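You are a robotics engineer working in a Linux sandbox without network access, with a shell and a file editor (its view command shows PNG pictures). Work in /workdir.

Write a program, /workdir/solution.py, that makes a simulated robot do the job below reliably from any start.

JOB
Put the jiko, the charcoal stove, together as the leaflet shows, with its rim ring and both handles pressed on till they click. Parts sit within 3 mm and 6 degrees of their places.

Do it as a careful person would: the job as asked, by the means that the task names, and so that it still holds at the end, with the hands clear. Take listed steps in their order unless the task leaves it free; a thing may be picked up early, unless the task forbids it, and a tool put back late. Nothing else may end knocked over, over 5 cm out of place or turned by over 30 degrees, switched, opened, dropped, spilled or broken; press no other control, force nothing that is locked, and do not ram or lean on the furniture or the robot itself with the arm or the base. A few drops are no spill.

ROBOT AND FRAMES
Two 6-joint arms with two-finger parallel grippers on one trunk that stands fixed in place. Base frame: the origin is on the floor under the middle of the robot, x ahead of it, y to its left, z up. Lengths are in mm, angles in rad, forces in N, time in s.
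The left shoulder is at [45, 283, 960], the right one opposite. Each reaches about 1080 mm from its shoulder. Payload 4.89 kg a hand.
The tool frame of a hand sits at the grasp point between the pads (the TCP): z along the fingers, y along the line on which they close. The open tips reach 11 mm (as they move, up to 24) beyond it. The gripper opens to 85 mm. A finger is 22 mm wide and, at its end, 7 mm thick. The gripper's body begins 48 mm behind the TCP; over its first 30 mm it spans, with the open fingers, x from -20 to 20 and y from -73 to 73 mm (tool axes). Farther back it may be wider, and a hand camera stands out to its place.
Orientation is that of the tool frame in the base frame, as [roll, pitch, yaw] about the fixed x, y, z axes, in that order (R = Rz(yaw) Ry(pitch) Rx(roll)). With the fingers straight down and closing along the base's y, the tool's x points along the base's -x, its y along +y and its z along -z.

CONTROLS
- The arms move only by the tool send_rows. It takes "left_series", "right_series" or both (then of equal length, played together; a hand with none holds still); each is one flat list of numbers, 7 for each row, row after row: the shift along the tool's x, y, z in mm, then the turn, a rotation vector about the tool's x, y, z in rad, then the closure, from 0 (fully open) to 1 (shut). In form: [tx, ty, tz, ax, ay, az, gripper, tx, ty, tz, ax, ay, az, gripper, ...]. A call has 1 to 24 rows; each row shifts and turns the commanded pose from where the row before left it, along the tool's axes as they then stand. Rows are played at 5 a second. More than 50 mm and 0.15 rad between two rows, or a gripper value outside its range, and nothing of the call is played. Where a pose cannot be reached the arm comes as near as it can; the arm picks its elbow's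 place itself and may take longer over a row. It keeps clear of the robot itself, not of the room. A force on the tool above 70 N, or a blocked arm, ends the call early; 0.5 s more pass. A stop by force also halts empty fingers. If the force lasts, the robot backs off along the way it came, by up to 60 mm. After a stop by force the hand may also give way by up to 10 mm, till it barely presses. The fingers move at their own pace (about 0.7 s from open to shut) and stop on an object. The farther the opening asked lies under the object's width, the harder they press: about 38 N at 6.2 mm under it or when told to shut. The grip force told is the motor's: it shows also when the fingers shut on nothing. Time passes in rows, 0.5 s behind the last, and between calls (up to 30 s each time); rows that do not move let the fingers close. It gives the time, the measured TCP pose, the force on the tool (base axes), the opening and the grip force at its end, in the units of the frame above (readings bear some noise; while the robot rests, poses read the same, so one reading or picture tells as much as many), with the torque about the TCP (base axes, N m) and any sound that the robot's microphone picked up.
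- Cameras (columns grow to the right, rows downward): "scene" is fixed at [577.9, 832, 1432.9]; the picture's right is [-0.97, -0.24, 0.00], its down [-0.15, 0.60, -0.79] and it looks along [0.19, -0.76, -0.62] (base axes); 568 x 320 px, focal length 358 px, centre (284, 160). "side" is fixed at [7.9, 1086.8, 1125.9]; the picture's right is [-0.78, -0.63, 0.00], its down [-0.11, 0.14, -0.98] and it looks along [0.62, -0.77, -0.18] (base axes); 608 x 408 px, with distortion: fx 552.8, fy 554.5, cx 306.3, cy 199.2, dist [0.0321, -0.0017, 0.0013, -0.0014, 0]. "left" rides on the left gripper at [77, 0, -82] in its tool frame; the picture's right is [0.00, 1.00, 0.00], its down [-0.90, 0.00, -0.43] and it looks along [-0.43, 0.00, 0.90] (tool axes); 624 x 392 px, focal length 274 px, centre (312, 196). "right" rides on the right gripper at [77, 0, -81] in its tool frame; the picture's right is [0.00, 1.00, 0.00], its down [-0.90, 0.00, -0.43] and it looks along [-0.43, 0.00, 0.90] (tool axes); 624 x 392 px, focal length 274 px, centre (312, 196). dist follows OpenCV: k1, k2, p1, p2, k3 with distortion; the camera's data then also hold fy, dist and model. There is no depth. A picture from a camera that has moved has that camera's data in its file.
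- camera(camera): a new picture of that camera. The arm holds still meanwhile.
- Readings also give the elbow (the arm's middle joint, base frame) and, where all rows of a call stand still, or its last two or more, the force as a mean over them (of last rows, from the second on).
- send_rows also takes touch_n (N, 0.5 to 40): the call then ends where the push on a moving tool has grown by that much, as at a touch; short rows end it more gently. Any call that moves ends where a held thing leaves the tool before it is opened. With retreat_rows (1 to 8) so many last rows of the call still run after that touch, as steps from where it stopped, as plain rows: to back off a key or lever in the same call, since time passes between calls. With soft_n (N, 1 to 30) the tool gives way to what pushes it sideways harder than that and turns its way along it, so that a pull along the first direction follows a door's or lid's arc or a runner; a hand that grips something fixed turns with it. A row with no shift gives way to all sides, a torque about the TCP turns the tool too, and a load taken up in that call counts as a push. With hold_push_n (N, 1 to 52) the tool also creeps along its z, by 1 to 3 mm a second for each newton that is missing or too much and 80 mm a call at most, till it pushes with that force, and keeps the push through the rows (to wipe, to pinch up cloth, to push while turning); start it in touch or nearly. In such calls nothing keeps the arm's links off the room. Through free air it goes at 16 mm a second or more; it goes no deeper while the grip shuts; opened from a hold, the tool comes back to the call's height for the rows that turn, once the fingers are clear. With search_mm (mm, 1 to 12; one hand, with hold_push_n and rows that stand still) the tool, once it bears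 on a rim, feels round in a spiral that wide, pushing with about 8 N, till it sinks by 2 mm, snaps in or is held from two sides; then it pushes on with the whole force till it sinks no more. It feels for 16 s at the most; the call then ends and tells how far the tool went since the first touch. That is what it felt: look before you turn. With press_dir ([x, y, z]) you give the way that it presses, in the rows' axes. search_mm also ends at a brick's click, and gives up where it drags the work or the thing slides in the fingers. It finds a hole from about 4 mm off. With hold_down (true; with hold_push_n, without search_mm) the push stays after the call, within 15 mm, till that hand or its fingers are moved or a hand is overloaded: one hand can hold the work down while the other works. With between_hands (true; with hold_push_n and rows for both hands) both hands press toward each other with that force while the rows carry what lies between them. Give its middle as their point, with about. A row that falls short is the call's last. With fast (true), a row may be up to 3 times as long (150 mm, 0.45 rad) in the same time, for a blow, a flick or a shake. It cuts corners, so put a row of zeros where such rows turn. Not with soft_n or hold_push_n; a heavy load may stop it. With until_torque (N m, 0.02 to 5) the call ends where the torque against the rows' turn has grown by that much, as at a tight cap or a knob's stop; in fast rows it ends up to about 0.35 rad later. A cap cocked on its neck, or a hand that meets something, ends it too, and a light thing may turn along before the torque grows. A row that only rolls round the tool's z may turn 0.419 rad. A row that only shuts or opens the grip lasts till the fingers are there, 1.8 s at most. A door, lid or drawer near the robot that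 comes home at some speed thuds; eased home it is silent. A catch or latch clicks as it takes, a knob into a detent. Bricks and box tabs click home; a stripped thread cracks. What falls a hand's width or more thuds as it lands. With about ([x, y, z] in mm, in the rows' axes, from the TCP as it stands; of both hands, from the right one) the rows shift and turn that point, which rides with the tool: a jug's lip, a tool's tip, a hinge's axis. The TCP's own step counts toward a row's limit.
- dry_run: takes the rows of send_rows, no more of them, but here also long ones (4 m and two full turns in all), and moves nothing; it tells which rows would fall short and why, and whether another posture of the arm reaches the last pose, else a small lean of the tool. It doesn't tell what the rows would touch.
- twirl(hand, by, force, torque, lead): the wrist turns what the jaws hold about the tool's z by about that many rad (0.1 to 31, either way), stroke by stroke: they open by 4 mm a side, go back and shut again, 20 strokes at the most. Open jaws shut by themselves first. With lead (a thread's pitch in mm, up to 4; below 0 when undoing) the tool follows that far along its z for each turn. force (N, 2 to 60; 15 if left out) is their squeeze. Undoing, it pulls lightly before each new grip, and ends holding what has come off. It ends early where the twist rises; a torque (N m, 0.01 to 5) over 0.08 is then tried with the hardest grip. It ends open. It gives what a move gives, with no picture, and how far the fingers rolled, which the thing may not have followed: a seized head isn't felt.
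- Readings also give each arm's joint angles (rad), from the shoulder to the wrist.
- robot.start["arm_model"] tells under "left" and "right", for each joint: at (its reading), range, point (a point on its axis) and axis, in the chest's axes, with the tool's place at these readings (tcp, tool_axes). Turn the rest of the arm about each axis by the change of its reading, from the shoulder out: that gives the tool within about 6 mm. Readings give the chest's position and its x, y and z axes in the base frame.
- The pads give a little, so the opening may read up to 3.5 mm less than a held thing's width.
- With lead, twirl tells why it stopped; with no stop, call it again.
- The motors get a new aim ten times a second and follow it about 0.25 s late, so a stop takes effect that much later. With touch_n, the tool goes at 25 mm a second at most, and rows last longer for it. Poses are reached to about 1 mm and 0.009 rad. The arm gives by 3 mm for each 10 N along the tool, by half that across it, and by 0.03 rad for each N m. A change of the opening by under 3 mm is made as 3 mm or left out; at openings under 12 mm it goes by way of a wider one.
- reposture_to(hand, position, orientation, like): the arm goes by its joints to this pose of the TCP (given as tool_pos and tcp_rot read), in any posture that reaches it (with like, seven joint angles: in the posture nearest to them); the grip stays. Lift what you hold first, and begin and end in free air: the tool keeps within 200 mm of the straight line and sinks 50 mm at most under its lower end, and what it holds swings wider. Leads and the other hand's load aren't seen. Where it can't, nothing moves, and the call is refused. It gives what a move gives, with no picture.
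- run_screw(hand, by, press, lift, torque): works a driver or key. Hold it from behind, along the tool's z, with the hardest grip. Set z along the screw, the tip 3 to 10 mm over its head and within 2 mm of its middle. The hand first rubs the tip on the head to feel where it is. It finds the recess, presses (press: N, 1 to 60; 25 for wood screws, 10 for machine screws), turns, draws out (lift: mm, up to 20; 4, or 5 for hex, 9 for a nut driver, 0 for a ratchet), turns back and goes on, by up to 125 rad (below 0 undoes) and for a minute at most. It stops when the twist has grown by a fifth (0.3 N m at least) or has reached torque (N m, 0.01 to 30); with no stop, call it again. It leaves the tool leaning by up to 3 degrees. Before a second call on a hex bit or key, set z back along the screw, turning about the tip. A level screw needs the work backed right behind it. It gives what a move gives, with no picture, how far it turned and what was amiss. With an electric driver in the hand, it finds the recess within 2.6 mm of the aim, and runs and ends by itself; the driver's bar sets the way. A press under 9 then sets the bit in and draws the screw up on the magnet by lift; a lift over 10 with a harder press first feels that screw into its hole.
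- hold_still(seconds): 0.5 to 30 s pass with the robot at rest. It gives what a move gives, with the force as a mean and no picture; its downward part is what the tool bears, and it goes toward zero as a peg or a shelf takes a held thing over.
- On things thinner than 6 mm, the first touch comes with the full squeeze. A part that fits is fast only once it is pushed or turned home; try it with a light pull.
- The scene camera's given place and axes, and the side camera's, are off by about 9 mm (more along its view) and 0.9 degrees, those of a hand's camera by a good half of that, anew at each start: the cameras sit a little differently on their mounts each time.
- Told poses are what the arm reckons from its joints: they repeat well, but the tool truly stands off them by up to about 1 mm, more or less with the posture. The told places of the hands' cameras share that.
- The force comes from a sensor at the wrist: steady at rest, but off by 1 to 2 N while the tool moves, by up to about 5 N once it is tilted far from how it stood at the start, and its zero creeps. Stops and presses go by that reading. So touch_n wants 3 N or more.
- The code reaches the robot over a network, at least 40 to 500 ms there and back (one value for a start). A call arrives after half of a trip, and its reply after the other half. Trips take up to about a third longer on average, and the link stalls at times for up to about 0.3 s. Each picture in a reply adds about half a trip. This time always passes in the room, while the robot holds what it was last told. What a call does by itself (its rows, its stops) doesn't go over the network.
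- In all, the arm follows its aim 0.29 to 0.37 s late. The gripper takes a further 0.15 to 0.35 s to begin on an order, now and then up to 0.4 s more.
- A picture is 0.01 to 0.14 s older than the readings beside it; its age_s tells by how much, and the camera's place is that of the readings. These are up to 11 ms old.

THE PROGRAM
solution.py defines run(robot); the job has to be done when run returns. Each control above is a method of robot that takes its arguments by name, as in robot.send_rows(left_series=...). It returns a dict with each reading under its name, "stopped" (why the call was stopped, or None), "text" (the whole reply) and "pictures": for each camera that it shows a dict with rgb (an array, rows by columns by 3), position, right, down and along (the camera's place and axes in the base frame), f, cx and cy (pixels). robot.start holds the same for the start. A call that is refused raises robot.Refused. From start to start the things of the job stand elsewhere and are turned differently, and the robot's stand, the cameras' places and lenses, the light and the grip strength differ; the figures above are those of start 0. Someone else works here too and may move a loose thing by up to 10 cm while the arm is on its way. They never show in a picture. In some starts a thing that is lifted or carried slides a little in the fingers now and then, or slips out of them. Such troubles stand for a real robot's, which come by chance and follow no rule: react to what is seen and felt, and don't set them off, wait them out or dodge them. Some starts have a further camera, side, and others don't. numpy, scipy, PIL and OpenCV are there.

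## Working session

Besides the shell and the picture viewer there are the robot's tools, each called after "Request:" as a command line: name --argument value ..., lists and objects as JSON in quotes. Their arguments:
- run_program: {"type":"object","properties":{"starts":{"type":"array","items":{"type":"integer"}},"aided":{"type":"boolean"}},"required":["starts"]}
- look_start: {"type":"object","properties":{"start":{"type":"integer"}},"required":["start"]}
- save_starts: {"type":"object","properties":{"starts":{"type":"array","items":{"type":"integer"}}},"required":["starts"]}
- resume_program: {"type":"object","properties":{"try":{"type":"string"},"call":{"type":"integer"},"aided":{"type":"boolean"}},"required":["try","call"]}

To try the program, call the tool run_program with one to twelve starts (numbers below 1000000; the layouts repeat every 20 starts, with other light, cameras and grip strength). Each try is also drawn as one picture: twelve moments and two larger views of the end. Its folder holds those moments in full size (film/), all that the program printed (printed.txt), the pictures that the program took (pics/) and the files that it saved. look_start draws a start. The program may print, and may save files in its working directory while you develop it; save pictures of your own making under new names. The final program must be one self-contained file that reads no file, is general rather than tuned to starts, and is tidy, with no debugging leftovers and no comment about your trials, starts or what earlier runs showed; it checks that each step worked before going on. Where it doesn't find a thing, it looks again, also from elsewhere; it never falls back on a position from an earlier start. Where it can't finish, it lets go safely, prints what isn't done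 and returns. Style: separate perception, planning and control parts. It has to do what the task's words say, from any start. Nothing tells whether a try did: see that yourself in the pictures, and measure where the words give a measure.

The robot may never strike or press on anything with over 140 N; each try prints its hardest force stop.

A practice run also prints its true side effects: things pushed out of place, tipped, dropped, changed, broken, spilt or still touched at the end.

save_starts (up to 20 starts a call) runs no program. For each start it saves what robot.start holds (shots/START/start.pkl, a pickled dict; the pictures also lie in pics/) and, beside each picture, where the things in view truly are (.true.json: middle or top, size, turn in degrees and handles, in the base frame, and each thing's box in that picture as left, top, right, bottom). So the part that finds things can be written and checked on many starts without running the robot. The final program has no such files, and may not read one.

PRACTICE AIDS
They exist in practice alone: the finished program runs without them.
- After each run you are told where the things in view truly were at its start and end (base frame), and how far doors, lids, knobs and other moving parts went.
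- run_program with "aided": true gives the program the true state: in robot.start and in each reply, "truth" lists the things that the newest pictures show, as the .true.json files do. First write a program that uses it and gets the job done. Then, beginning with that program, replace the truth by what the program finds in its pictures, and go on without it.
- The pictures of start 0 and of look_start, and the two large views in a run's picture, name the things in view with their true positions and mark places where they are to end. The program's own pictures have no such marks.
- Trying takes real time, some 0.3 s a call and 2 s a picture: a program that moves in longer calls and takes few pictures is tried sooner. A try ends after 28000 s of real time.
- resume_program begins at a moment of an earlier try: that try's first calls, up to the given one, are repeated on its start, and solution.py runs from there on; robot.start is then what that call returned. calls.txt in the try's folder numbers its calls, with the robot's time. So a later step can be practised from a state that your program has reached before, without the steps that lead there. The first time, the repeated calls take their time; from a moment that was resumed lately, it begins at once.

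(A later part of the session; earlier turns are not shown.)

```bash
cd /workdir; cat src/70_job.py
```

```text
# =====================================================================================
# The job
# =====================================================================================

ATTEMPTS = 10  # for each step
CLOSE_ENOUGH = (2.2, 4.0)  # mm and degrees between a part and its place


class Job:
    """Works through the leaflet. A step that meets a setback is taken up again from how things then stand."""

    def __init__(self, robot):
        self.driver = Driver(robot)
        self.arms = self.driver.arms
        self.world = World(self.arms)
        self.surveys = itertools.count()

    # ----- moving through free air

    def park(self, arm):
        goal = pose((600, 520 * arm.outward, 1090), DOWN)
        if arm.load is None and gap(arm.pose, goal)[0] > 10:
            path = plan_route(Obstacles(self.world, arm), goal)
            if path:
                self.driver.follow(arm, path)

    def go(self, arm, goal, then=()):
        """Takes the tool to the goal. The other arm makes way if need be, also for the poses that come then."""
        other = self.world.other(arm)
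        if arms_apart(self.world, arm, [goal, *then]) < 14:
            self.park(other)
        path = plan_route(Obstacles(self.world, arm), goal)
        if path is None:
            self.park(other)
            path = plan_route(Obstacles(self.world, arm), goal) or plan_route(Obstacles(self.world, arm), goal, 5.0)
        if path is None:
            raise Setback(f"there is no free way for the {arm.side} arm")
        self.driver.follow(arm, path)

    def back_out(self, arms, distance=STANDOFF):
        self.driver.slide({arm: arm.pose @ shift(z=-distance) for arm in arms}, step=15.0, touch_n=12.0)

    # ----- looking

    def picture(self, arm):
        return Picture(self.driver.photo(arm), arm, self.arms)

    def survey(self):
        """Pictures of the whole table, from other places each time."""
        pictures, seed = [], next(self.surveys)
        for arm in self.arms:
            for tool in survey_poses(arm, seed):
                self.go(arm, tool)
                pictures.append(self.picture(arm))
        return pictures

    def views(self, targets, distance, count=2):
        """Pictures of the target points from different sides, by the nearer hand that is free."""
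        centre = targets.mean(axis=0)
        arms = sorted((arm for arm in self.arms if arm.load is None), key=lambda arm: -arm.outward * centre[1])
        pictures = []
        for _ in range(count):
            earlier = [unit(centre - picture.camera[:3, 3]) for picture in pictures]
            for arm in arms:
                path = plan_view(self.world, arm, targets, distance, earlier)
                if path:
                    self.driver.follow(arm, path)
                    pictures.append(self.picture(arm))
                    break
        if not pictures:
            raise Setback("there is no free place to look from")
        return pictures

    def watch(self, holder, seat, poses, pictures=()):
        """Brings the free hand's camera to see the seat's opening, keeping clear of the holder at the poses.

        It looks from the side or, if there are pictures already, from where they do not.
        """
        world, arm = self.world, self.world.other(holder)
        targets = apply(world.body.pose @ seat.poses[0], seat.tip + np.outer(seat.entry + np.array([0, 10, 25, 45]), -seat.way))
        earlier = [unit(targets[0] - camera[:3, 3]) for camera in [p.camera for p in pictures] or [holder.pose @ holder.mount]]
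        elevations, side = ((70, 50, 30), None) if pictures else ((50, 35, 20), unit(np.cross(earlier[0], Z)))
        path = plan_view(world, arm, targets, 140 + 0.6 * seat.kind.shape.radius, earlier, elevations, side, [holder.pose, *poses])
        if path:
            self.driver.follow(arm, path)

    def find_body(self):
        for distance in (300, 360):
            if self.world.locate_body(self.views(self.world.body.points(), distance, 3)):
                return
        raise Setback("the body is not to be seen")

    def fetch(self, kind):
        """A loose part of this kind, measured from close by, and the pictures of it."""
        world = self.world
        if not world.loose(kind):
            world.look_for([kind], self.survey())
        if not world.loose(kind):
            raise Setback(f"no {kind.name} is to be seen")
        thing = min(world.loose(kind), key=lambda thing: (thing.tries, np.linalg.norm(thing.middle - world.body.middle)))
        thing.tries += 1
        for _ in range(3):
            believed = thing.middle
            pictures = self.views(thing.points(), 150 + 0.8 * kind.shape.radius)
            if not world.locate(thing, pictures):
                break
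            if np.linalg.norm(thing.middle - believed) < 25:
                return thing, pictures
        world.things.remove(thing)
        world.look_for([kind], self.views(thing.points(), 340, 3), thing.middle, 260.0)
        raise Setback(f"the {kind.name} was not where it was last seen")

    # ----- gripping

    def close_in(self, thing, hands, earlier=()):
        """Grips a thing with the hands (a grip for each arm), after a last look from close by."""
        world, driver = self.world, self.driver
        driver.set_openings({arm: grip.opening for arm, grip in hands.items()})
        self.stand_off(thing, hands)
        pictures = [self.picture(arm) for arm in hands]
        believed = thing.pose
        if not world.track(thing, pictures):
            raise Setback(f"the {thing.kind.name} has been moved")
        moved = np.linalg.norm(thing.middle - apply(believed, thing.kind.shape.middle))
        if moved > 8:
            raise Setback(f"the {thing.kind.name} has been moved")
        world.move(thing, believed)
        world.refine([thing], [*pictures, *earlier])
        for arm, grip in hands.items():
            driver.settle(arm, thing.pose @ grip.tool @ shift(z=-28))
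        driver.slide({arm: thing.pose @ grip.tool for arm, grip in hands.items()}, step=5.0, touch_n=4.5)
        if any(gap(arm.pose, thing.pose @ grip.tool)[0] > 3.5 for arm, grip in hands.items()):
            self.back_out(hands)
            raise Setback(f"a finger met something on its way to the {thing.kind.name}")
        driver.set_openings(dict.fromkeys(hands, 0.0))
        if not all(grip.is_filled(arm.width) and arm.width < grip.width + 5 for arm, grip in hands.items()):
            self.let_go(hands)
            raise Setback(f"the {thing.kind.name} was not gripped as meant")

    def stand_off(self, thing, hands):
        """Brings the hands to where they stand off before their grips."""
        for arm, grip in hands.items():
            self.go(arm, thing.pose @ grip.approach()[-1], thing.pose @ grip.approach())

    def let_go(self, hands):
        """Opens the hands, a little at first so that what they held settles gently, and draws them back."""
        for arm in hands:
            arm.load = None
        self.driver.set_openings({arm: min(grip.width + 5, grip.opening) for arm, grip in hands.items()})
        self.driver.set_openings({arm: grip.opening for arm, grip in hands.items()})
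        self.back_out(hands)

    def take_up(self, arm, thing, grip):
        arm.load, arm.grip = thing, copy.copy(grip)

    def pick(self, seat):
        """Takes up a part for the seat. Gives the arm that holds it."""
        thing, pictures = self.fetch(seat.kind)
        choice = plan_pick(self.world, thing, seat)
        if choice is None:
            raise Setback(f"no grip reaches the {thing.kind.name}")
        arm, grip = choice
        self.close_in(thing, {arm: grip}, pictures)
        self.take_up(arm, thing, grip)
        if self.driver.slide({arm: plan_exit(self.world, arm)}, step=6.0, touch_n=18.0):
            self.let_go({arm: grip})
            raise Setback(f"the {thing.kind.name} is caught on something")
        self.world.track(thing, [self.picture(arm)])
        return arm

    def hand_over(self, giver, seat):
        """Passes the load to the other hand, in a grip with which it can be seated. Gives that arm."""
        thing, given, taker = giver.load, giver.grip, self.world.other(giver)
        plan = plan_handover(self.world, giver, given, thing, seat)
        if plan is None:
            self.set_down(giver)
            raise Setback(f"the {thing.kind.name} can't be seated as it is held")
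        place, grip = plan
        self.go(giver, place @ given.tool)
        self.close_in(thing, {taker: grip}, [self.picture(giver)])
        self.take_up(taker, thing, grip)
        self.let_go({giver: given})
        return taker

    def set_down(self, arm):
        """Puts the load on a free spot of the table."""
        path = plan_set_down(self.world, arm)
        if path is None:
            self.park(self.world.other(arm))
            self.driver.slide({arm: plan_exit(self.world, arm)}, step=6.0, touch_n=8.0)
            raise Setback(f"there is no place to put the {arm.load.kind.name} down")
        self.driver.follow(arm, path)
        self.driver.slide({arm: shift(z=-40) @ arm.pose}, step=3.0, touch_n=4.0)
        self.let_go({arm: arm.grip})

    # ----- the steps

    def read_scene(self):
        self.world.read_scene(self.survey())
        if self.world.body is None:
            raise Setback("the body is not to be seen")

    def stand_body(self):
        """Carries the body, with both hands, to where its mouth faces the robot and all of it is in reach."""
        world = self.world
        for _ in range(6):
            goal = plan_stand(world)
            plan = None if goal is None else plan_carry(world, goal)
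            if plan is None:
                return
            places, hands = plan
            self.close_in(world.body, hands)
            places = pose(world.body.pose[:3, 3] - places[0][:3, 3]) @ places
            holds = {arm: inv(places[0]) @ arm.pose for arm in hands}
            lifts = np.r_[2, 5, 8, np.full(len(places) + 1, 11.0)]
            stages = [places[0]] * 3 + [*places, places[-1]]
            self.driver.play({arm: [shift(z=lift) @ place @ hold for lift, place in zip(lifts, stages)] for arm, hold in holds.items()})
            self.driver.slide({arm: shift(z=-11) @ arm.pose for arm in hands}, step=2.5)
            arm = self.arms[0]
            world.move(world.body, arm.pose @ inv(holds[arm]))
            self.let_go(hands)
            if not world.track(world.body, [self.picture(arm) for arm in hands]):
                self.find_body()

    def measure_load(self, arm, pictures):
        """Measures the held part and the body against each other."""
        world, thing = self.world, arm.load
        if not world.track(world.body, pictures):
            self.find_body()
            raise Setback("the body has been moved")
        if not world.track(thing, pictures):
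            world.locate(thing, [pictures[0], *self.views(thing.points(), 150 + 0.8 * thing.kind.shape.radius)])
            raise Setback(f"the {thing.kind.name} has shifted in the hand")
        world.refine([thing, world.body], pictures)

    def aim(self, fitting):
        """Brings the held part to just before its opening, measured from three sides."""
        arm, seat, other = fitting.arm, fitting.seat, self.world.other(fitting.arm)
        self.go(arm, fitting.tool(seat.entry + 10, seat.hover), fitting.course())
        self.watch(arm, seat, fitting.course())
        self.measure_load(arm, [self.picture(arm), self.picture(other)])
        if np.any(np.greater(gap(arm.pose, fitting.tool(seat.entry + 10, seat.hover)), (15, 8))):
            raise Setback(f"the {seat.kind.name} has shifted")
        self.driver.settle(arm, fitting.tool(seat.entry + 10), fitting.tip)
        pictures = [self.picture(arm), self.picture(other)]
        self.watch(arm, seat, fitting.course(), pictures)
        self.measure_load(arm, [*pictures, self.picture(other)])
        self.driver.settle(arm, fitting.tool(seat.entry + 4), fitting.tip)

    def insert(self, fitting):
        """Eases the held part into its seat and lets go of it; if it does not go in, draws it out again."""
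        driver, arm, seat, thing = self.driver, fitting.arm, fitting.seat, fitting.arm.load

        def advance(distance, **options):
            driver.slide({arm: pose(distance * fitting.way) @ arm.pose}, **options)

        self.aim(fitting)
        advance(min(fitting.remaining + 2, 45), step=2.5, touch_n=4.5)
        if seat.play is not None and fitting.remaining > seat.entry - 9:
            driver.push(arm, fitting.way, 8.0, search_mm=4.0)
        for _ in range(4):
            if seat.short + 2 < fitting.remaining < max(seat.entry - 9, 7):
                advance(fitting.remaining + 2, step=4.0, touch_n=6.0, soft_n=2.0)
        if fitting.remaining > seat.short + 4:
            advance(fitting.remaining - seat.entry - 12, step=6.0, touch_n=15.0)
            raise Setback(f"the {thing.kind.name} did not go in")
        if seat.lift:
            driver.push(arm, fitting.way, 4.0)
            driver.slide({arm: shift(z=-seat.lift) @ arm.pose}, step=1.5, touch_n=3.5)
        if seat.hands == 1:
            thing.clicked = driver.press([arm], fitting.way, 28.0)
        self.let_go({arm: arm.grip})
        thing.seat, thing.pose = seat, self.world.body.pose @ fitting.place

    def press_home(self, thing):
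        """Presses a part with the shut finger tips till it clicks."""
        seat, driver = thing.seat, self.driver
        hands = plan_hands(self.world, thing, seat.presses, [thing.pose], seat.hands)
        if hands is None:
            raise Setback(f"the {thing.kind.name} is out of reach for pressing")
        driver.set_openings(dict.fromkeys(hands, 0.0))
        self.stand_off(thing, hands)
        for arm, grip in hands.items():
            driver.settle(arm, shift(z=12) @ thing.pose @ grip.tool)
            driver.slide({arm: shift(z=-18) @ arm.pose}, step=2.5, touch_n=3.5)
        thing.clicked = driver.press(list(hands), -Z, 28.0)
        self.back_out(hands)

    def inspect(self, thing, pictures):
        """Whether the pictures show the part in its place."""
        world = self.world
        if not (world.track(world.body, pictures) and world.track(thing, pictures)):
            return False
        world.refine([thing, world.body], pictures)
        return np.all(np.less_equal(world.error(thing), CLOSE_ENOUGH))

    def check(self, thing):
        """Makes sure by eye that a part is in its place. One that is not counts as loose again."""
        if self.inspect(thing, [self.picture(arm) for arm in self.arms]):
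            return
        self.find_body()
        if not self.inspect(thing, self.views(thing.points(), 170 + 0.8 * thing.kind.shape.radius, 3)):
            thing.seat, thing.clicked = None, False
            raise Setback(f"the {thing.kind.name} is not in its place")

    def fill(self, seat):
        """Takes the step of the leaflet that fills this seat, or what is left of it."""
        world = self.world
        if world.occupant(seat) is None:
            arm = next((arm for arm in self.arms if arm.load is not None), None) or self.pick(seat)
            place = plan_seating(world, arm, seat)
            if place is None:
                arm = self.hand_over(arm, seat)
                place = plan_seating(world, arm, seat)
            if place is None:
                raise Setback(f"the {seat.kind.name} can't be seated as it is held")
            self.insert(Fitting(world, arm, seat, place))
        thing = world.occupant(seat)
        self.check(thing)
        if seat.presses and not thing.clicked:
            self.press_home(thing)
            self.check(thing)
            if not thing.clicked:
                raise Setback(f"the {thing.kind.name} did not click")

    def recover(self):
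        """After a setback: a part that has left its hand is taken to lie under where it was."""
        for arm in self.arms:
            if arm.load is not None and not arm.grip.is_filled(arm.width):
                thing, arm.load = arm.load, None
                thing.pose = shift(z=self.world.table - thing.points(300)[:, 2].min()) @ thing.pose

    def attempt(self, step, *arguments):
        """Tries a step till it works. Gives the last setback if it never does."""
        trouble = None
        for _ in range(ATTEMPTS):
            try:
                return step(*arguments)
            except Setback as setback:
                trouble = setback
                self.recover()
        return trouble

    def run(self):
        steps = [("finding the stove", self.read_scene), ("standing the body within reach", self.stand_body),
                 *((f"fitting the {seat.kind.name}", functools.partial(self.fill, seat)) for seat in SEATS)]
        for number, (_, step) in enumerate(steps):
            trouble = self.attempt(step)
            if trouble:
                print(f"Not done: {', '.join(name for name, _ in steps[number:])}. Last setback: {trouble}.")
                break
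        for arm in self.arms:
            if arm.load is not None:
                self.attempt(self.set_down, arm)
        for arm in self.arms:
            self.attempt(self.park, arm)


def run(robot):
    Job(robot).run()
```

```bash
cd /workdir; tail -n +251 runs/014_start1/printed.txt; cat src/00_header.py src/20_robot_model.py src/30_parts.py
```

```text
[370   748s cpu  49]     clicked True
[370   748s cpu  49]   let_go l [750.6 -85.8 879.6] F[ 0.3 -0.3 -0.1] w19.8 remaining 0.0
[373   755s cpu  49]   check 
[375   755s cpu  50]     see body       191/0.94 moved 0.5mm 0.0d err [-0.2 -0.1  0.3] yaw 0 tilt 0/0
[375   755s cpu  50]     see handle     93/0.86 moved 0.6mm 1.3d err [ 0.5 -0.7 -0.5] yaw 1 tilt 1/0
[375   755s cpu  50]     fine handle    moved 0.8mm 0.8d err [-0.  -0.1 -0.4] yaw 1 tilt 2/0 SEAT 0.5mm 1.8d
[375   755s cpu  50]     fine body      moved 0.3mm 0.0d err [-0.2  0.2  0.3] yaw 0 tilt 0/0 
[375   755s cpu  50]   fill ======== handle 8
[379   762s cpu  50]     see handle     125/0.82 moved 1.5mm 0.7d err [ 0.1 -0.1 -1.8] yaw 4 tilt 82/81
[379   762s cpu  51]   close_in handle w79 pt[0. 0. 0.] r [ 726.4 -401.8  767.6] lean 7 slack 0.88
[381   766s cpu  51]     see handle     69/0.90 moved 0.3mm 1.9d err [ 0.3  0.  -1.6] yaw 17 tilt 82/81
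[381   766s cpu  51]     fine handle    moved 0.2mm 0.6d err [ 0.2 -0.1 -1.7] yaw 4 tilt 82/81 
[384   773s cpu  51]     widths [80.2] [array([-0.5, -0.1, -0.9])]
[386   776s cpu  51]     see handle     66/0.92 moved 2.3mm 1.8d err [ 0.5 -1.7 -2.5] yaw -2 tilt 81/81
[386   776s cpu  51]   hand_over 
[390   790s cpu  51]   close_in handle w20 pt[0. 0. 0.] l [ 676.2 -153.9  890.7] lean 72 slack 0.42
[392   795s cpu  51]     see handle     43/0.89 moved 4.7mm 0.2d err [ 2.  -1.8 -0.7] yaw -0 tilt 42/42
[392   795s cpu  51]     fine handle    moved 3.3mm 0.4d err [ 0.7 -0.6  0.1] yaw -0 tilt 42/42 
[397   804s cpu  51]     widths [19.8] [array([0.4, 0.3, 0.4])]
[397   804s cpu  51]   let_go r [ 687.8 -174.3  895.3] F[ 0.9  0.7 -0.5] w80.2
[400   811s cpu  51]   insert l [784.9 180.7 879.6] lean 30 slack 0.63
[400   811s cpu  51]   aim 
[406   826s cpu  52]     see body       147/0.83 moved 0.6mm 0.0d err [ 0.2 -0.2  0.3] yaw 0 tilt 0/0
[406   826s cpu  52]     see handle     58/0.84 moved 1.4mm 0.9d err [ 1.2 -0.2 -0.9] yaw -0 tilt 1/0
[406   826s cpu  52]     fine handle    moved 0.6mm 0.9d err [ 0.6 -0.2 -0.6] yaw -1 tilt 1/0 
[406   826s cpu  52]     fine body      moved 0.4mm 0.1d err [-0.1  0.1  0.3] yaw 0 tilt 0/0 
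[411   836s cpu  52]     see body       166/0.88 moved 0.4mm 0.0d err [-0.  -0.3  0.3] yaw 0 tilt 0/0
[411   836s cpu  53]     see handle     75/0.77 moved 0.7mm 0.9d err [ 0.9  0.4 -0.5] yaw -0 tilt 1/1
[411   836s cpu  53]     fine handle    moved 1.9mm 0.8d err [-0.1  0.   1. ] yaw -0 tilt 1/1 
[411   836s cpu  53]     fine body      moved 0.8mm 0.0d err [-0.1  0.4  0.3] yaw 0 tilt 0/0 
[414   840s cpu  53]     aimed [784.4 180.9 904.8] remaining 26.2
[415   842s cpu  53]        stopped in row 8 (left hand): TOUCH | heard None l [784.6 180.2 891.9] F[ 0.7 -1.2 -1.6] w19.8
[415   842s cpu  53]   push 8.0 remaining 13.4
[416   848s cpu  53]        stopped in row 2 (left hand): it sank and bears again, or is held from two sides; the commanded pose is now the measured one | heard None l [781.5 180.7 881.5] F[ 2.  -0.6  0.5] w19.8
[416   848s cpu  53]     pushed: remaining 3.0 [781.5 180.7 881.5] [ 2.  -0.6  0.5]
[416   848s cpu  53]   press 
[420   853s cpu  53]        None | heard snap l [781.9 181.2 879.9] F[-0.5 -1.3 16.8] w19.8
[421   854s cpu  53]     clicked True
[421   854s cpu  53]   let_go l [781.9 181.  879.9] F[ 2.4  2.2 -1.9] w19.8 remaining 1.4
[424   862s cpu  53]   check 
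[426   862s cpu  53]     see body       71/0.86 moved 0.5mm 0.0d err [ 0.  -0.1  0.3] yaw 0 tilt 0/0
[426   862s cpu  53]     see handle     82/0.89 moved 1.8mm 1.2d err [ 0.4  0.1 -1.8] yaw 0 tilt 1/0
[426   862s cpu  53]     fine handle    moved 0.6mm 0.3d err [ 0.7 -0.3 -1.5] yaw 0 tilt 1/0 SEAT 1.7mm 1.4d
[426   862s cpu  53]     fine body      moved 0.2mm 0.0d err [0.2 0.1 0.3] yaw 0 tilt 0/0 
[428   870s cpu  53] END rss 186
"""Puts the jiko together: ash pan, clay liner, grate, rim ring, three pot rests, two handles.

The parts are found and measured with the two hand cameras by fitting their shapes to the
pictures. Each part is gripped, measured again in the hand together with the stove's body,
eased into its place by touch and then checked by eye.

Sections: geometry, the robot, the parts, perception, planning, control, the job.
Lengths are in mm, forces in N; angles are in degrees unless they are joint angles.
"""
import copy
import functools
import itertools
import operator

import cv2
import numpy as np
from scipy.linalg import block_diag
from scipy.spatial.distance import cdist
from scipy.spatial.transform import Rotation

first = operator.itemgetter(0)


class Setback(Exception):
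    """An attempt did not work out; the step may be tried again."""


# =====================================================================================
# The robot: shape of a hand, kinematics of an arm
# =====================================================================================

DOWN = np.diag([-1.0, 1.0, -1.0])  # the tool's axes with the fingers straight down
FULL_OPENING = 85.3
STIFFNESS = 1.9  # N for each mm by which an arm gives
ACROSS_HAND = pose(rotation=np.column_stack([Y, Z, X]))


def finger_joint(width):
    """Where a finger is hinged to its link, as (y, z) of the tool."""
    out = 37.0 - (FULL_OPENING - width) / 2
    return np.array([13.2 + out, np.sqrt(57.5 ** 2 - out ** 2) - 77.5])


def finger_reach(width):
    """How far the finger tips reach beyond the TCP."""
    return finger_joint(width)[1] + 44.5


@functools.lru_cache(maxsize=100)
def fingers_shape(width):
    """The fingers and the gripper's body at an opening in whole mm."""
    root, joint = np.array([13.2, -77.5]), finger_joint(width)
    swing = turn(Z, bearing(joint - root) - bearing((37.0, 44.0)))[:2, :2]
    crank = np.array([30.6, -83.5])
    elbow = crank + swing @ [31.5, -3.8]
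    pieces = [(joint + rectangle(-7.4, -0.4, 7, 44.5), 11),
              (joint + [(-5, 7), (-0.4, 34), (4, 28), (4, 5), (20, -1), (22, -11), (-5, -5)], 8),
              (strip(root, joint, 12), 19.5),
              (strip(joint + [18, -6.5], elbow, 11), 9),
              (strip(crank, elbow, 13), 11)]
    fingers = [Prism([np.array(outline) * [side, 1]], -half, half, ACROSS_HAND)
               for outline, half in pieces for side in (1, -1)]
    return Shape(*fingers, box(-30, 30, -43, 43, -110, -65))


@functools.lru_cache(maxsize=100)
def hand_shape(width):
    """The whole hand, with its camera."""
    return Shape(*fingers_shape(width).solids, rod(39, -190, -105),
                 box(-17, 17, -17, 17, -32, 0, shift(77, 0, -81.6) @ turn(Y, -25.5)), box(35, 75, -8, 8, -124, -98))


@functools.lru_cache(maxsize=100)
def hand_points(width):
    """Points on the hand's surface, densest at the finger tips."""
    solids = hand_shape(width).solids
    return np.concatenate([Shape(*solids[:2]).edges(Z, 5)[0], Shape(*solids[:4]).skin(7)[0],
                           Shape(*solids[4:10]).skin(11)[0], Shape(*solids[10:]).skin(17)[0]])


class Arm:
    """An arm's kinematics and its latest readings. The left arm is the right one mirrored."""

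    SHOULDER = np.array([60.0, -420.0, 960.0])
    UPPER, FORE, ASIDE, WRIST, HAND = 425.0, 392.0, 134.0, 100.0, 242.0
    # Comfortable ranges of: trunk joint, shoulder, elbow, and the tool's pitch, sway and spin.
    LOWEST = np.array([-1.2, -1.0, 0.3, -1.6, -1.15, -2.95])
    HIGHEST = np.array([1.2, 1.8, 2.5, 1.0, 1.15, 2.95])

    def __init__(self, side):
        self.side = side
        self.outward = 1.0 if side == "left" else -1.0
        self.mirror = np.diag([1.0, -self.outward, 1.0, 1.0])
        self.pose = np.eye(4)
        self.width = FULL_OPENING
        self.force = np.zeros(3)
        self.closure = 0.0
        self.mount = np.eye(4)  # the camera in the tool's frame
        self.table_colour = None  # as this camera sees it
        self.load = None  # the thing in the hand
        self.grip = None  # how it is held

    @property
    def hold(self):
        """The load's pose in the tool's frame."""
        return inv(self.grip.tool)

    def angles(self, poses):
        """The six angles named above for each tool pose; out of reach, the elbow's is below zero."""
        t = self.mirror @ np.reshape(poses, (-1, 4, 4)) @ self.mirror
        wrist = t[:, :3, 3] - self.HAND * t[:, :3, 2] - self.SHOULDER
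        ahead = np.sqrt(np.maximum(wrist[:, 0] ** 2 + wrist[:, 1] ** 2 - self.ASIDE ** 2, 1))
        trunk = np.arctan2(wrist[:, 1], wrist[:, 0]) - np.arctan2(self.ASIDE, ahead)
        local = Rotation.from_rotvec(np.outer(-trunk, Z)).as_matrix() @ t[:, :3, :3] @ DOWN
        pitch = np.arctan2(local[:, 0, 2], local[:, 2, 2])
        sway = -np.arcsin(np.clip(local[:, 1, 2], -1, 1))
        spin = np.arctan2(local[:, 1, 0], local[:, 1, 1])
        u, v = ahead - self.WRIST * np.cos(pitch), wrist[:, 2] + self.WRIST * np.sin(pitch)
        c = (u * u + v * v - self.UPPER ** 2 - self.FORE ** 2) / (2 * self.UPPER * self.FORE)
        elbow = np.where(c < 1, np.arccos(np.clip(c, -1, 1)), 1 - c)
        shoulder = np.arctan2(u, v) - np.arctan2(self.FORE * np.sin(elbow), self.UPPER + self.FORE * np.cos(elbow))
        return np.column_stack([trunk, shoulder, elbow, pitch, sway, spin])

    def slack(self, poses):
        """How far (rad) each pose stays inside the comfortable ranges; below zero if outside."""
        q = self.angles(poses)
        return np.minimum(q - self.LOWEST, self.HIGHEST - q).min(axis=1)

    def coordinates(self, poses):
        """Position, pitch, sway and spin: a straight line in these never winds up the wrist."""
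        return np.column_stack([np.reshape(poses, (-1, 4, 4))[:, :3, 3], self.angles(poses)[:, 3:]])

    def tool_poses(self, coordinates):
        local = Rotation.from_euler("YXZ", coordinates[:, 3:]).as_matrix()
        position = coordinates[:, :3] * self.mirror.diagonal()[:3]
        x, y, _ = (position - self.SHOULDER).T
        trunk = np.arctan2(y, x) - np.arcsin(np.clip((self.ASIDE - self.HAND * local[:, 1, 2]) / np.hypot(x, y), -1, 1))
        t = np.tile(np.eye(4), (len(local), 1, 1))
        t[:, :3, :3] = Rotation.from_rotvec(np.outer(trunk, Z)).as_matrix() @ local @ DOWN
        t[:, :3, 3] = position
        return self.mirror @ t @ self.mirror

    def links(self, poses):
        """The links behind the hand as (one end, other end, radius), for each tool pose."""
        t = self.mirror @ np.reshape(poses, (-1, 4, 4)) @ self.mirror
        trunk, shoulder, _, pitch = self.angles(poses)[:, :4, None].transpose(1, 0, 2)
        ahead, aside = np.cos(trunk) * X + np.sin(trunk) * Y, np.cos(trunk) * Y - np.sin(trunk) * X
        fingers, forward = t[:, :3, 2], np.cos(pitch) * ahead - np.sin(pitch) * Z
        elbow = self.SHOULDER + self.UPPER * (np.sin(shoulder) * ahead + np.cos(shoulder) * Z)
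        third = t[:, :3, 3] - self.HAND * fingers
        second = third - self.WRIST * forward
        first = second - 127 * aside
        links = [(self.SHOULDER + 138 * aside, elbow + 138 * aside, 58), (elbow + 200 * aside, elbow - 50 * aside, 62),
                 (elbow + 7 * aside, first, 45), (first - 55 * aside, second, 43),
                 (second - 55 * forward, third, 43), (third - 55 * fingers, third + 55 * fingers, 42)]
        flip = self.mirror.diagonal()[:3]
        return [(a * flip, b * flip, radius) for a, b, radius in links]

    def balls(self, poses):
        """Balls that fill the links: their centres for each tool pose, and their radii."""
        links, counts = self.links(poses), (8, 5, 12, 6, 5, 4)
        centres = [np.linspace(*np.broadcast_arrays(a, b), count, axis=1) for (a, b, _), count in zip(links, counts)]
        return np.concatenate(centres, axis=1), np.repeat([radius for _, _, radius in links], counts)

    def shapes(self, tool=None, width=None):
        """Hand and links as (shape, pose), where they are or as they would be."""
        tool = self.pose if tool is None else tool
        rods = [rod(radius, 0, np.linalg.norm(b[0] - a[0]), frame(a[0], b[0] - a[0], [0.3, 0.5, 0.8]))
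                for a, b, radius in self.links(tool)]
        return [(hand_shape(round(self.width if width is None else width)), tool), (Shape(*rods), np.eye(4))]


# =====================================================================================
# The parts: their shapes, their places on the stove and the ways to grip them
# =====================================================================================

# The body's frame: on its axis at table level, the mouth toward -y, the handles along x.
REST_SOCKETS = [turn(Z, azimuth) @ shift(111.0) for azimuth in (90, 210, 330)]
HANDLE_SOCKETS = [turn(Z, azimuth) @ shift(128.2) for azimuth in (0, 180)]
STANDING = turn(X, 90)  # stands an outline in x, y up into x, z
BOARD_THICKNESS = 9.0

BODY_SHAPE = Shape(
    Lathe([(0, 0), (95, 0), (70, 59.5), (93, 118), (90, 118), (67, 59.5), (0, 59.5)], tint="green"),
    Prism([rectangle(-30, 30, 0, 40), rectangle(-27.1, 27.1, 3.6, 37.5)], 70, 105, STANDING, "green"),
    box(-26.6, 26.6, -33.7, 33.7, 59.4, 59.6),
    *[sleeve((14.6, 14.6), (10.4, 10.4), 84.8, 107.7, place, "black") for place in REST_SOCKETS],
    *[box(-29, -7.3, -3.9, 3.9, 88, 99, place, "black") for place in REST_SOCKETS],
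    *[sleeve((10.8, 26.6), (6.4, 23), 71.8, 94.7, place, "black") for place in HANDLE_SOCKETS],
    *[box(-51, -5.4, -3.9, 3.9, 76.3, 87.4, place, "black") for place in HANDLE_SOCKETS])
PAN_SHAPE = Shape(
    Prism([rectangle(-26, 26, 0, 131), rectangle(-24, 24, 0.01, 130.9)], 0.5, 27.8, tint="mirror"),
    Prism([[(-26, 131), (26, 131), (23.3, 137), (-23.3, 137)]], 3, 25.5, tint="mirror"),
    box(-24, 24, 0, 131, 0.5, 3, tint="steel"),
    box(-32.6, 32.6, -2.4, 0, 0, 38, tint="black"),
    box(-6.9, 6.9, -30, -2.4, 8, 30.6, tint="wood"))
LINER_SHAPE = Shape(Lathe([(75.3, 75), (87.5, 75), (64, 0), (40, 0), (40, 11.6), (55.7, 11.6)], tint="clay"))
GRATE_SHAPE = Shape(Lathe([(0, 0), (53, 0), (53, 5.7), (7, 5.7), (7, 30), (0, 30)], tint="black"))
RING_SHAPE = Shape(Lathe([(73.5, 28), (97.5, 28), (97.5, 0), (94.5, 0), (94.5, 25), (73.5, 25)], tint="steel"))
REST_SHAPE = Shape(Prism([[(-4, 0), (4, 0), (4, 65), (-56, 65), (-56, 50.6), (-4, 50.6)]], -4, 4, STANDING, "black"))
HANDLE_SHAPE = Shape(
    rod(10, -39.5, 39.5, STANDING, "wood"),
    box(-3.9, 3.9, -13.1, 13.1, -30, -9, tint="steel"),
    box(-1.7, 1.7, -10.3, 10.3, -52, -30, tint="steel"))
HANDLE_STANDS = [shift(x, -105, BOARD_THICKNESS) for x in (30, 95)]
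REST_STANDS = [shift(x, -120, BOARD_THICKNESS) for x in (-57, 30, 117)]
LINER_BOARD_SHAPE = Shape(box(-140, 140, -160, 160, 0, BOARD_THICKNESS, tint="board"),
                          *[sleeve((13, 30), (6.4, 23), 0, 24, place, "board") for place in HANDLE_STANDS])
RIM_BOARD_SHAPE = Shape(box(-135, 135, -160, 160, 0, BOARD_THICKNESS, tint="board"),
                        *[sleeve((17, 17), (10.4, 10.4), 0, 24, place, "board") for place in REST_STANDS])

STANDOFF = 60.0  # how far before a grip the hand stops for a last look


class Grip:
    """A way to hold a part or, with no width, to press on it with the shut finger tips.

    contact: a frame between the pads, turned like the tool; beyond: how far the tips reach past it;
    cost: how much worse it is than the best grip; for_seating: whether the part may be put in place so.
    """

    def __init__(self, contact, width, beyond, cost, for_seating):
        self.point, self.width, self.cost, self.for_seating = contact[:3, 3], width, cost, for_seating
        self.tool = contact @ shift(z=beyond - finger_reach(width))  # in the part's frame
        self.opening = min(width + 16, FULL_OPENING) if width else 0.0

    def is_filled(self, width):
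        """Whether shut fingers that read this width can still hold the part."""
        return width > self.width - min(4.5, 0.8 * self.width)

    def approach(self):
        """Tool poses in the part's frame, from the grip back to where the hand stands off."""
        return self.tool @ np.array([shift(z=-back) for back in (0, 14, 32, STANDOFF)])


def grips(point, fingers, closing, width, beyond, leans, cost=0.0, for_seating=True, places=(np.eye(4),)):
    """Grips at a point, repeated at each of the places, leaning about the closing line, the camera on either side."""
    contact = frame(point, fingers, np.cross(closing, fingers))
    return [Grip(place @ contact @ turn(Y, lean) @ turn(Z, flip), width, beyond, cost + min(abs(lean), 60) / 40, for_seating)
            for place in places for lean in leans for flip in (0, 180)]


def around(axis, step, start=0, end=360):
    return [turn(axis, degrees) for degrees in np.arange(start, end, step)]


ANY_LEAN = range(-180, 180, 15)
SOME_LEAN = (0, -15, 15, -30, 30)
BODY_GRIPS = grips((87.5, 0, 107.8), (-0.366, 0, -0.93), (0.93, 0, -0.366), 3, 11, SOME_LEAN, places=around(Z, 10))
PAN_GRIPS = [
    *grips((0, -18, 19), -Z, X, 14, 8, ANY_LEAN),
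    *grips((0, -18, 18), Y, Z, 21.5, 5, range(-90, 91, 15), 2, False),
    *grips((0, 0, 14), -Z, X, 51.6, 7, ANY_LEAN, 0, False, [shift(y=45), shift(y=90)]),
    *grips((0, 0, 14), Y, Z, 26, 20, (-90, 90), 2, False, [shift(y=60)])]
LINER_GRIPS = [
    *grips((77.2, 0, 61.6), (-0.299, 0, -0.954), (0.954, 0, -0.299), 14, 15, SOME_LEAN, places=around(Z, 20)),
    *grips((53.5, 0, 5), Z, X, 28, 6, SOME_LEAN, 2, False, around(Z, 30))]
GRATE_GRIPS = [
    *grips((0, 0, 19), -Z, Y, 14, 8, (0, -12, 12, -24, 24), places=around(Z, 30)),
    *grips((42, 0, 2.85), -X, Z, 5.7, 11, SOME_LEAN, 2, False, around(Z, 30))]
RING_GRIPS = [
    *grips((85.5, 0, 24), -Z, X, 24, 6, (0, -12, 12, -24, 24), places=around(Z, 20)),
    *grips((96, 0, 8), Z, X, 3, 12, SOME_LEAN, 2, False, around(Z, 30))]
REST_GRIPS = [
    *grips((-1, 0, 56), -Z, Y, 8, 9, ANY_LEAN),
    *grips((-7, 0, 59), -Z, Y, 8, 6, ANY_LEAN, 0.5),
    *grips((-42, 0, 58), -Z, Y, 8, 6, ANY_LEAN, 2, False),
    *grips((0, 0, 14), -Z, Y, 8, 6, ANY_LEAN, 2, False),
    *grips((0, 0, 57.8), X, Z, 14.4, 2.5, (-90, 90), 1, False, [shift(-22), shift(-44)]),
    *grips((0, 0, 0), Z, X, 8, 2.5, (-90, 90), 1, False, [shift(z=12), shift(z=32)])]
HANDLE_GRIPS = [
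    *grips((0, 0, 0), -Z, Y, 79, 3, ANY_LEAN, 1),
    *[grip for along in (0, -12, 12, -27, 27) for roll in range(-180, 180, 15)
      for grip in grips((0, along, 0), -Z, X, 20, 7.5, SOME_LEAN + (-45, 45), abs(along) / 10 + min(abs(roll), 45) / 30,
                        abs(roll) <= 30, [turn(Y, roll)])],
    *grips((0, 0, -24), -Z, Y, 26, 3.5, (-105, -90, -75, 75, 90, 105), 0, False)]
RING_PRESSES = grips((85.5, 0, 28), -Z, Y, 0, 0, (0, -12, 12, -24, 24), places=[
    place @ about((85.5, 0, 28), turn(X, sway)) for place in around(Z, 15) for sway in (0, -15, 15)])
HANDLE_PRESSES = grips((0, 0, 10), -Z, X, 0, 0, (0, -10, 10, -20, 20), places=around(Z, 45))


class Kind:
    """What is known of a sort of thing.

    resting: the ways it can lie, each kept as a pose over the surface that bears it;
    turns: changes of pose that only its smaller features give away; twins: those that only its edges do;
    is_round: whether turning it about its z changes nothing; tilt: how far it may lean out of a way of lying;
    stands: for a board, the kinds that may stand in its holders, and their poses there.
    """

    def __init__(self, name, shape, resting, ways_to_grip=(), turns=(), twins=(), is_round=False, tilt=10.0, stands=()):
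        self.name, self.shape, self.grips, self.stands = name, shape, ways_to_grip, stands
        self.turns, self.twins, self.is_round, self.tilt = turns, twins, is_round, tilt
        self.resting = [shift(z=-apply(way, shape.skin(4)[0])[:, 2].min()) @ way for way in resting]


UPRIGHT, OVER = np.eye(4), turn(X, 180)
BODY = Kind("body", BODY_SHAPE, [UPRIGHT], BODY_GRIPS, turns=around(Z, 10, 10), twins=around(Z, 60, 60), tilt=0.3)
PAN = Kind("ash pan", PAN_SHAPE, around(Y, 90), PAN_GRIPS, turns=[about((0, 68, 14), turn(Z, 180))],
           twins=[about((0, 68, 15), change) for change in around(Y, 90, 90)])
LINER = Kind("clay liner", LINER_SHAPE, [UPRIGHT, OVER, turn(X, 72.5)], LINER_GRIPS, is_round=True)
GRATE = Kind("grate", GRATE_SHAPE, [UPRIGHT, turn(X, 152)], GRATE_GRIPS, twins=[about((0, 0, 3), OVER)], is_round=True)
RING = Kind("rim ring", RING_SHAPE, [UPRIGHT, OVER], RING_GRIPS, twins=[about((0, 0, 14), OVER)], is_round=True)
REST = Kind("pot rest", REST_SHAPE, [UPRIGHT, turn(X, 90), turn(X, -90)], REST_GRIPS,
            twins=[about((-26, 0, 58), turn(Z, 180)), about((-1, 0, 60), turn((1, 0, 1), 180))])
HANDLE = Kind("handle", HANDLE_SHAPE, [turn(X, 54), *(turn(Y, a) for a in (0, 35, 81, 100))], HANDLE_GRIPS, turns=around(Y, 15, 15))
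BOARDS = [
    Kind("liner board", LINER_BOARD_SHAPE, [UPRIGHT], tilt=0.3, stands=[(HANDLE, p @ shift(z=54)) for p in HANDLE_STANDS]),
    Kind("rim board", RIM_BOARD_SHAPE, [UPRIGHT], tilt=0.3, stands=[(REST, p) for p in REST_STANDS])]


class Seat:
    """A part's place on the stove.

    poses: the part's poses there, all equally right, in the body's frame; way: the direction in which it goes in;
    entry: how far before its place its tip (a point of the part) meets the opening;
    short: how far before its place the fingers may have to let go of it; lift: how high it goes in over its place;
    hover: how high over the entry it is clear of the stove; play: for a part that is guided by a socket, how far
    it can turn there about each axis; presses: ways to press it till it clicks, and hands: how many that takes.
    """

    def __init__(self, kind, poses, entry, tip, way=-Z, short=0.0, lift=0.0, hover=45.0, play=None, presses=(), hands=0):
        self.kind, self.poses, self.entry, self.tip, self.way = kind, np.array(poses), entry, np.array(tip, float), way
        self.short, self.lift, self.hover, self.play, self.presses, self.hands = short, lift, hover, play, presses, hands

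    def before(self, distance, above=0.0):
        """The shift from the place back along the way in."""
        return pose((self.lift + above) * Z - distance * self.way)

    def stations(self):
        """The shifts at which the part passes on its way in: high over the entry, before it, half in and let go."""
        return np.array([self.before(self.entry + 10, self.hover), self.before(self.entry + 10),
                         self.before((self.entry + self.short) / 2), self.before(self.short)])

    def error(self, relative):
        """How far (mm, degrees) a pose in the body's frame is from this place."""
        middle = self.kind.shape.middle
        if self.kind.is_round:
            degrees = angle_between(relative[:3, 2], Z)
        else:
            degrees = min(gap(relative, place)[1] for place in self.poses)
        return np.linalg.norm(apply(relative, middle) - apply(self.poses[0], middle)), degrees

    def depth(self, relative):
        """How far a part at this pose in the body's frame reaches into the opening; zero if it lies beside it."""
        offset = apply(relative, self.tip) - apply(self.poses[0], self.tip)
        along = offset @ self.way
        return max(self.entry + along, 0.0) if np.linalg.norm(offset - along * self.way) < 10 and along < 10 else 0.0


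SEATS = [  # in the leaflet's order
    Seat(PAN, [shift(0, -105, 3.4)], 137, (0, 137, 25), way=Y, lift=3.0, hover=120.0, play=(0.4, 0.5, 0.4)),
    Seat(LINER, shift(z=59.5) @ around(Z, 15), 40, (0, 0, 12), short=17),
    Seat(GRATE, shift(z=71.4) @ around(Z, 15), 25, (0, 0, 6)),
    Seat(RING, shift(z=110) @ around(Z, 15), 8, (0, 0, 28), short=6, presses=RING_PRESSES, hands=2),
    *[Seat(REST, [socket @ shift(z=87.3)], 20.5, (0, 0, 0), play=(2, 2, 4)) for socket in REST_SOCKETS],
    *[Seat(HANDLE, socket @ shift(z=124.7) @ around(Z, 180), 22, (0, 0, -52), short=3, hover=55.0, play=(2, 2, 3),
           presses=HANDLE_PRESSES, hands=1) for socket in HANDLE_SOCKETS]]


class Thing:
    """One thing of some kind, where it is believed to be."""

    def __init__(self, kind, place):
        self.kind, self.pose = kind, place
        self.seat = None  # set once it is on the stove
        self.clicked = False
        self.tries = 0  # how often a hand has gone for it

    @property
    def middle(self):
        return apply(self.pose, self.kind.shape.middle)

    def points(self, count=40):
        points = self.kind.shape.skin(self.kind.shape.radius / 9)[0]
        return apply(self.pose, points[::max(1, len(points) // count)])
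```

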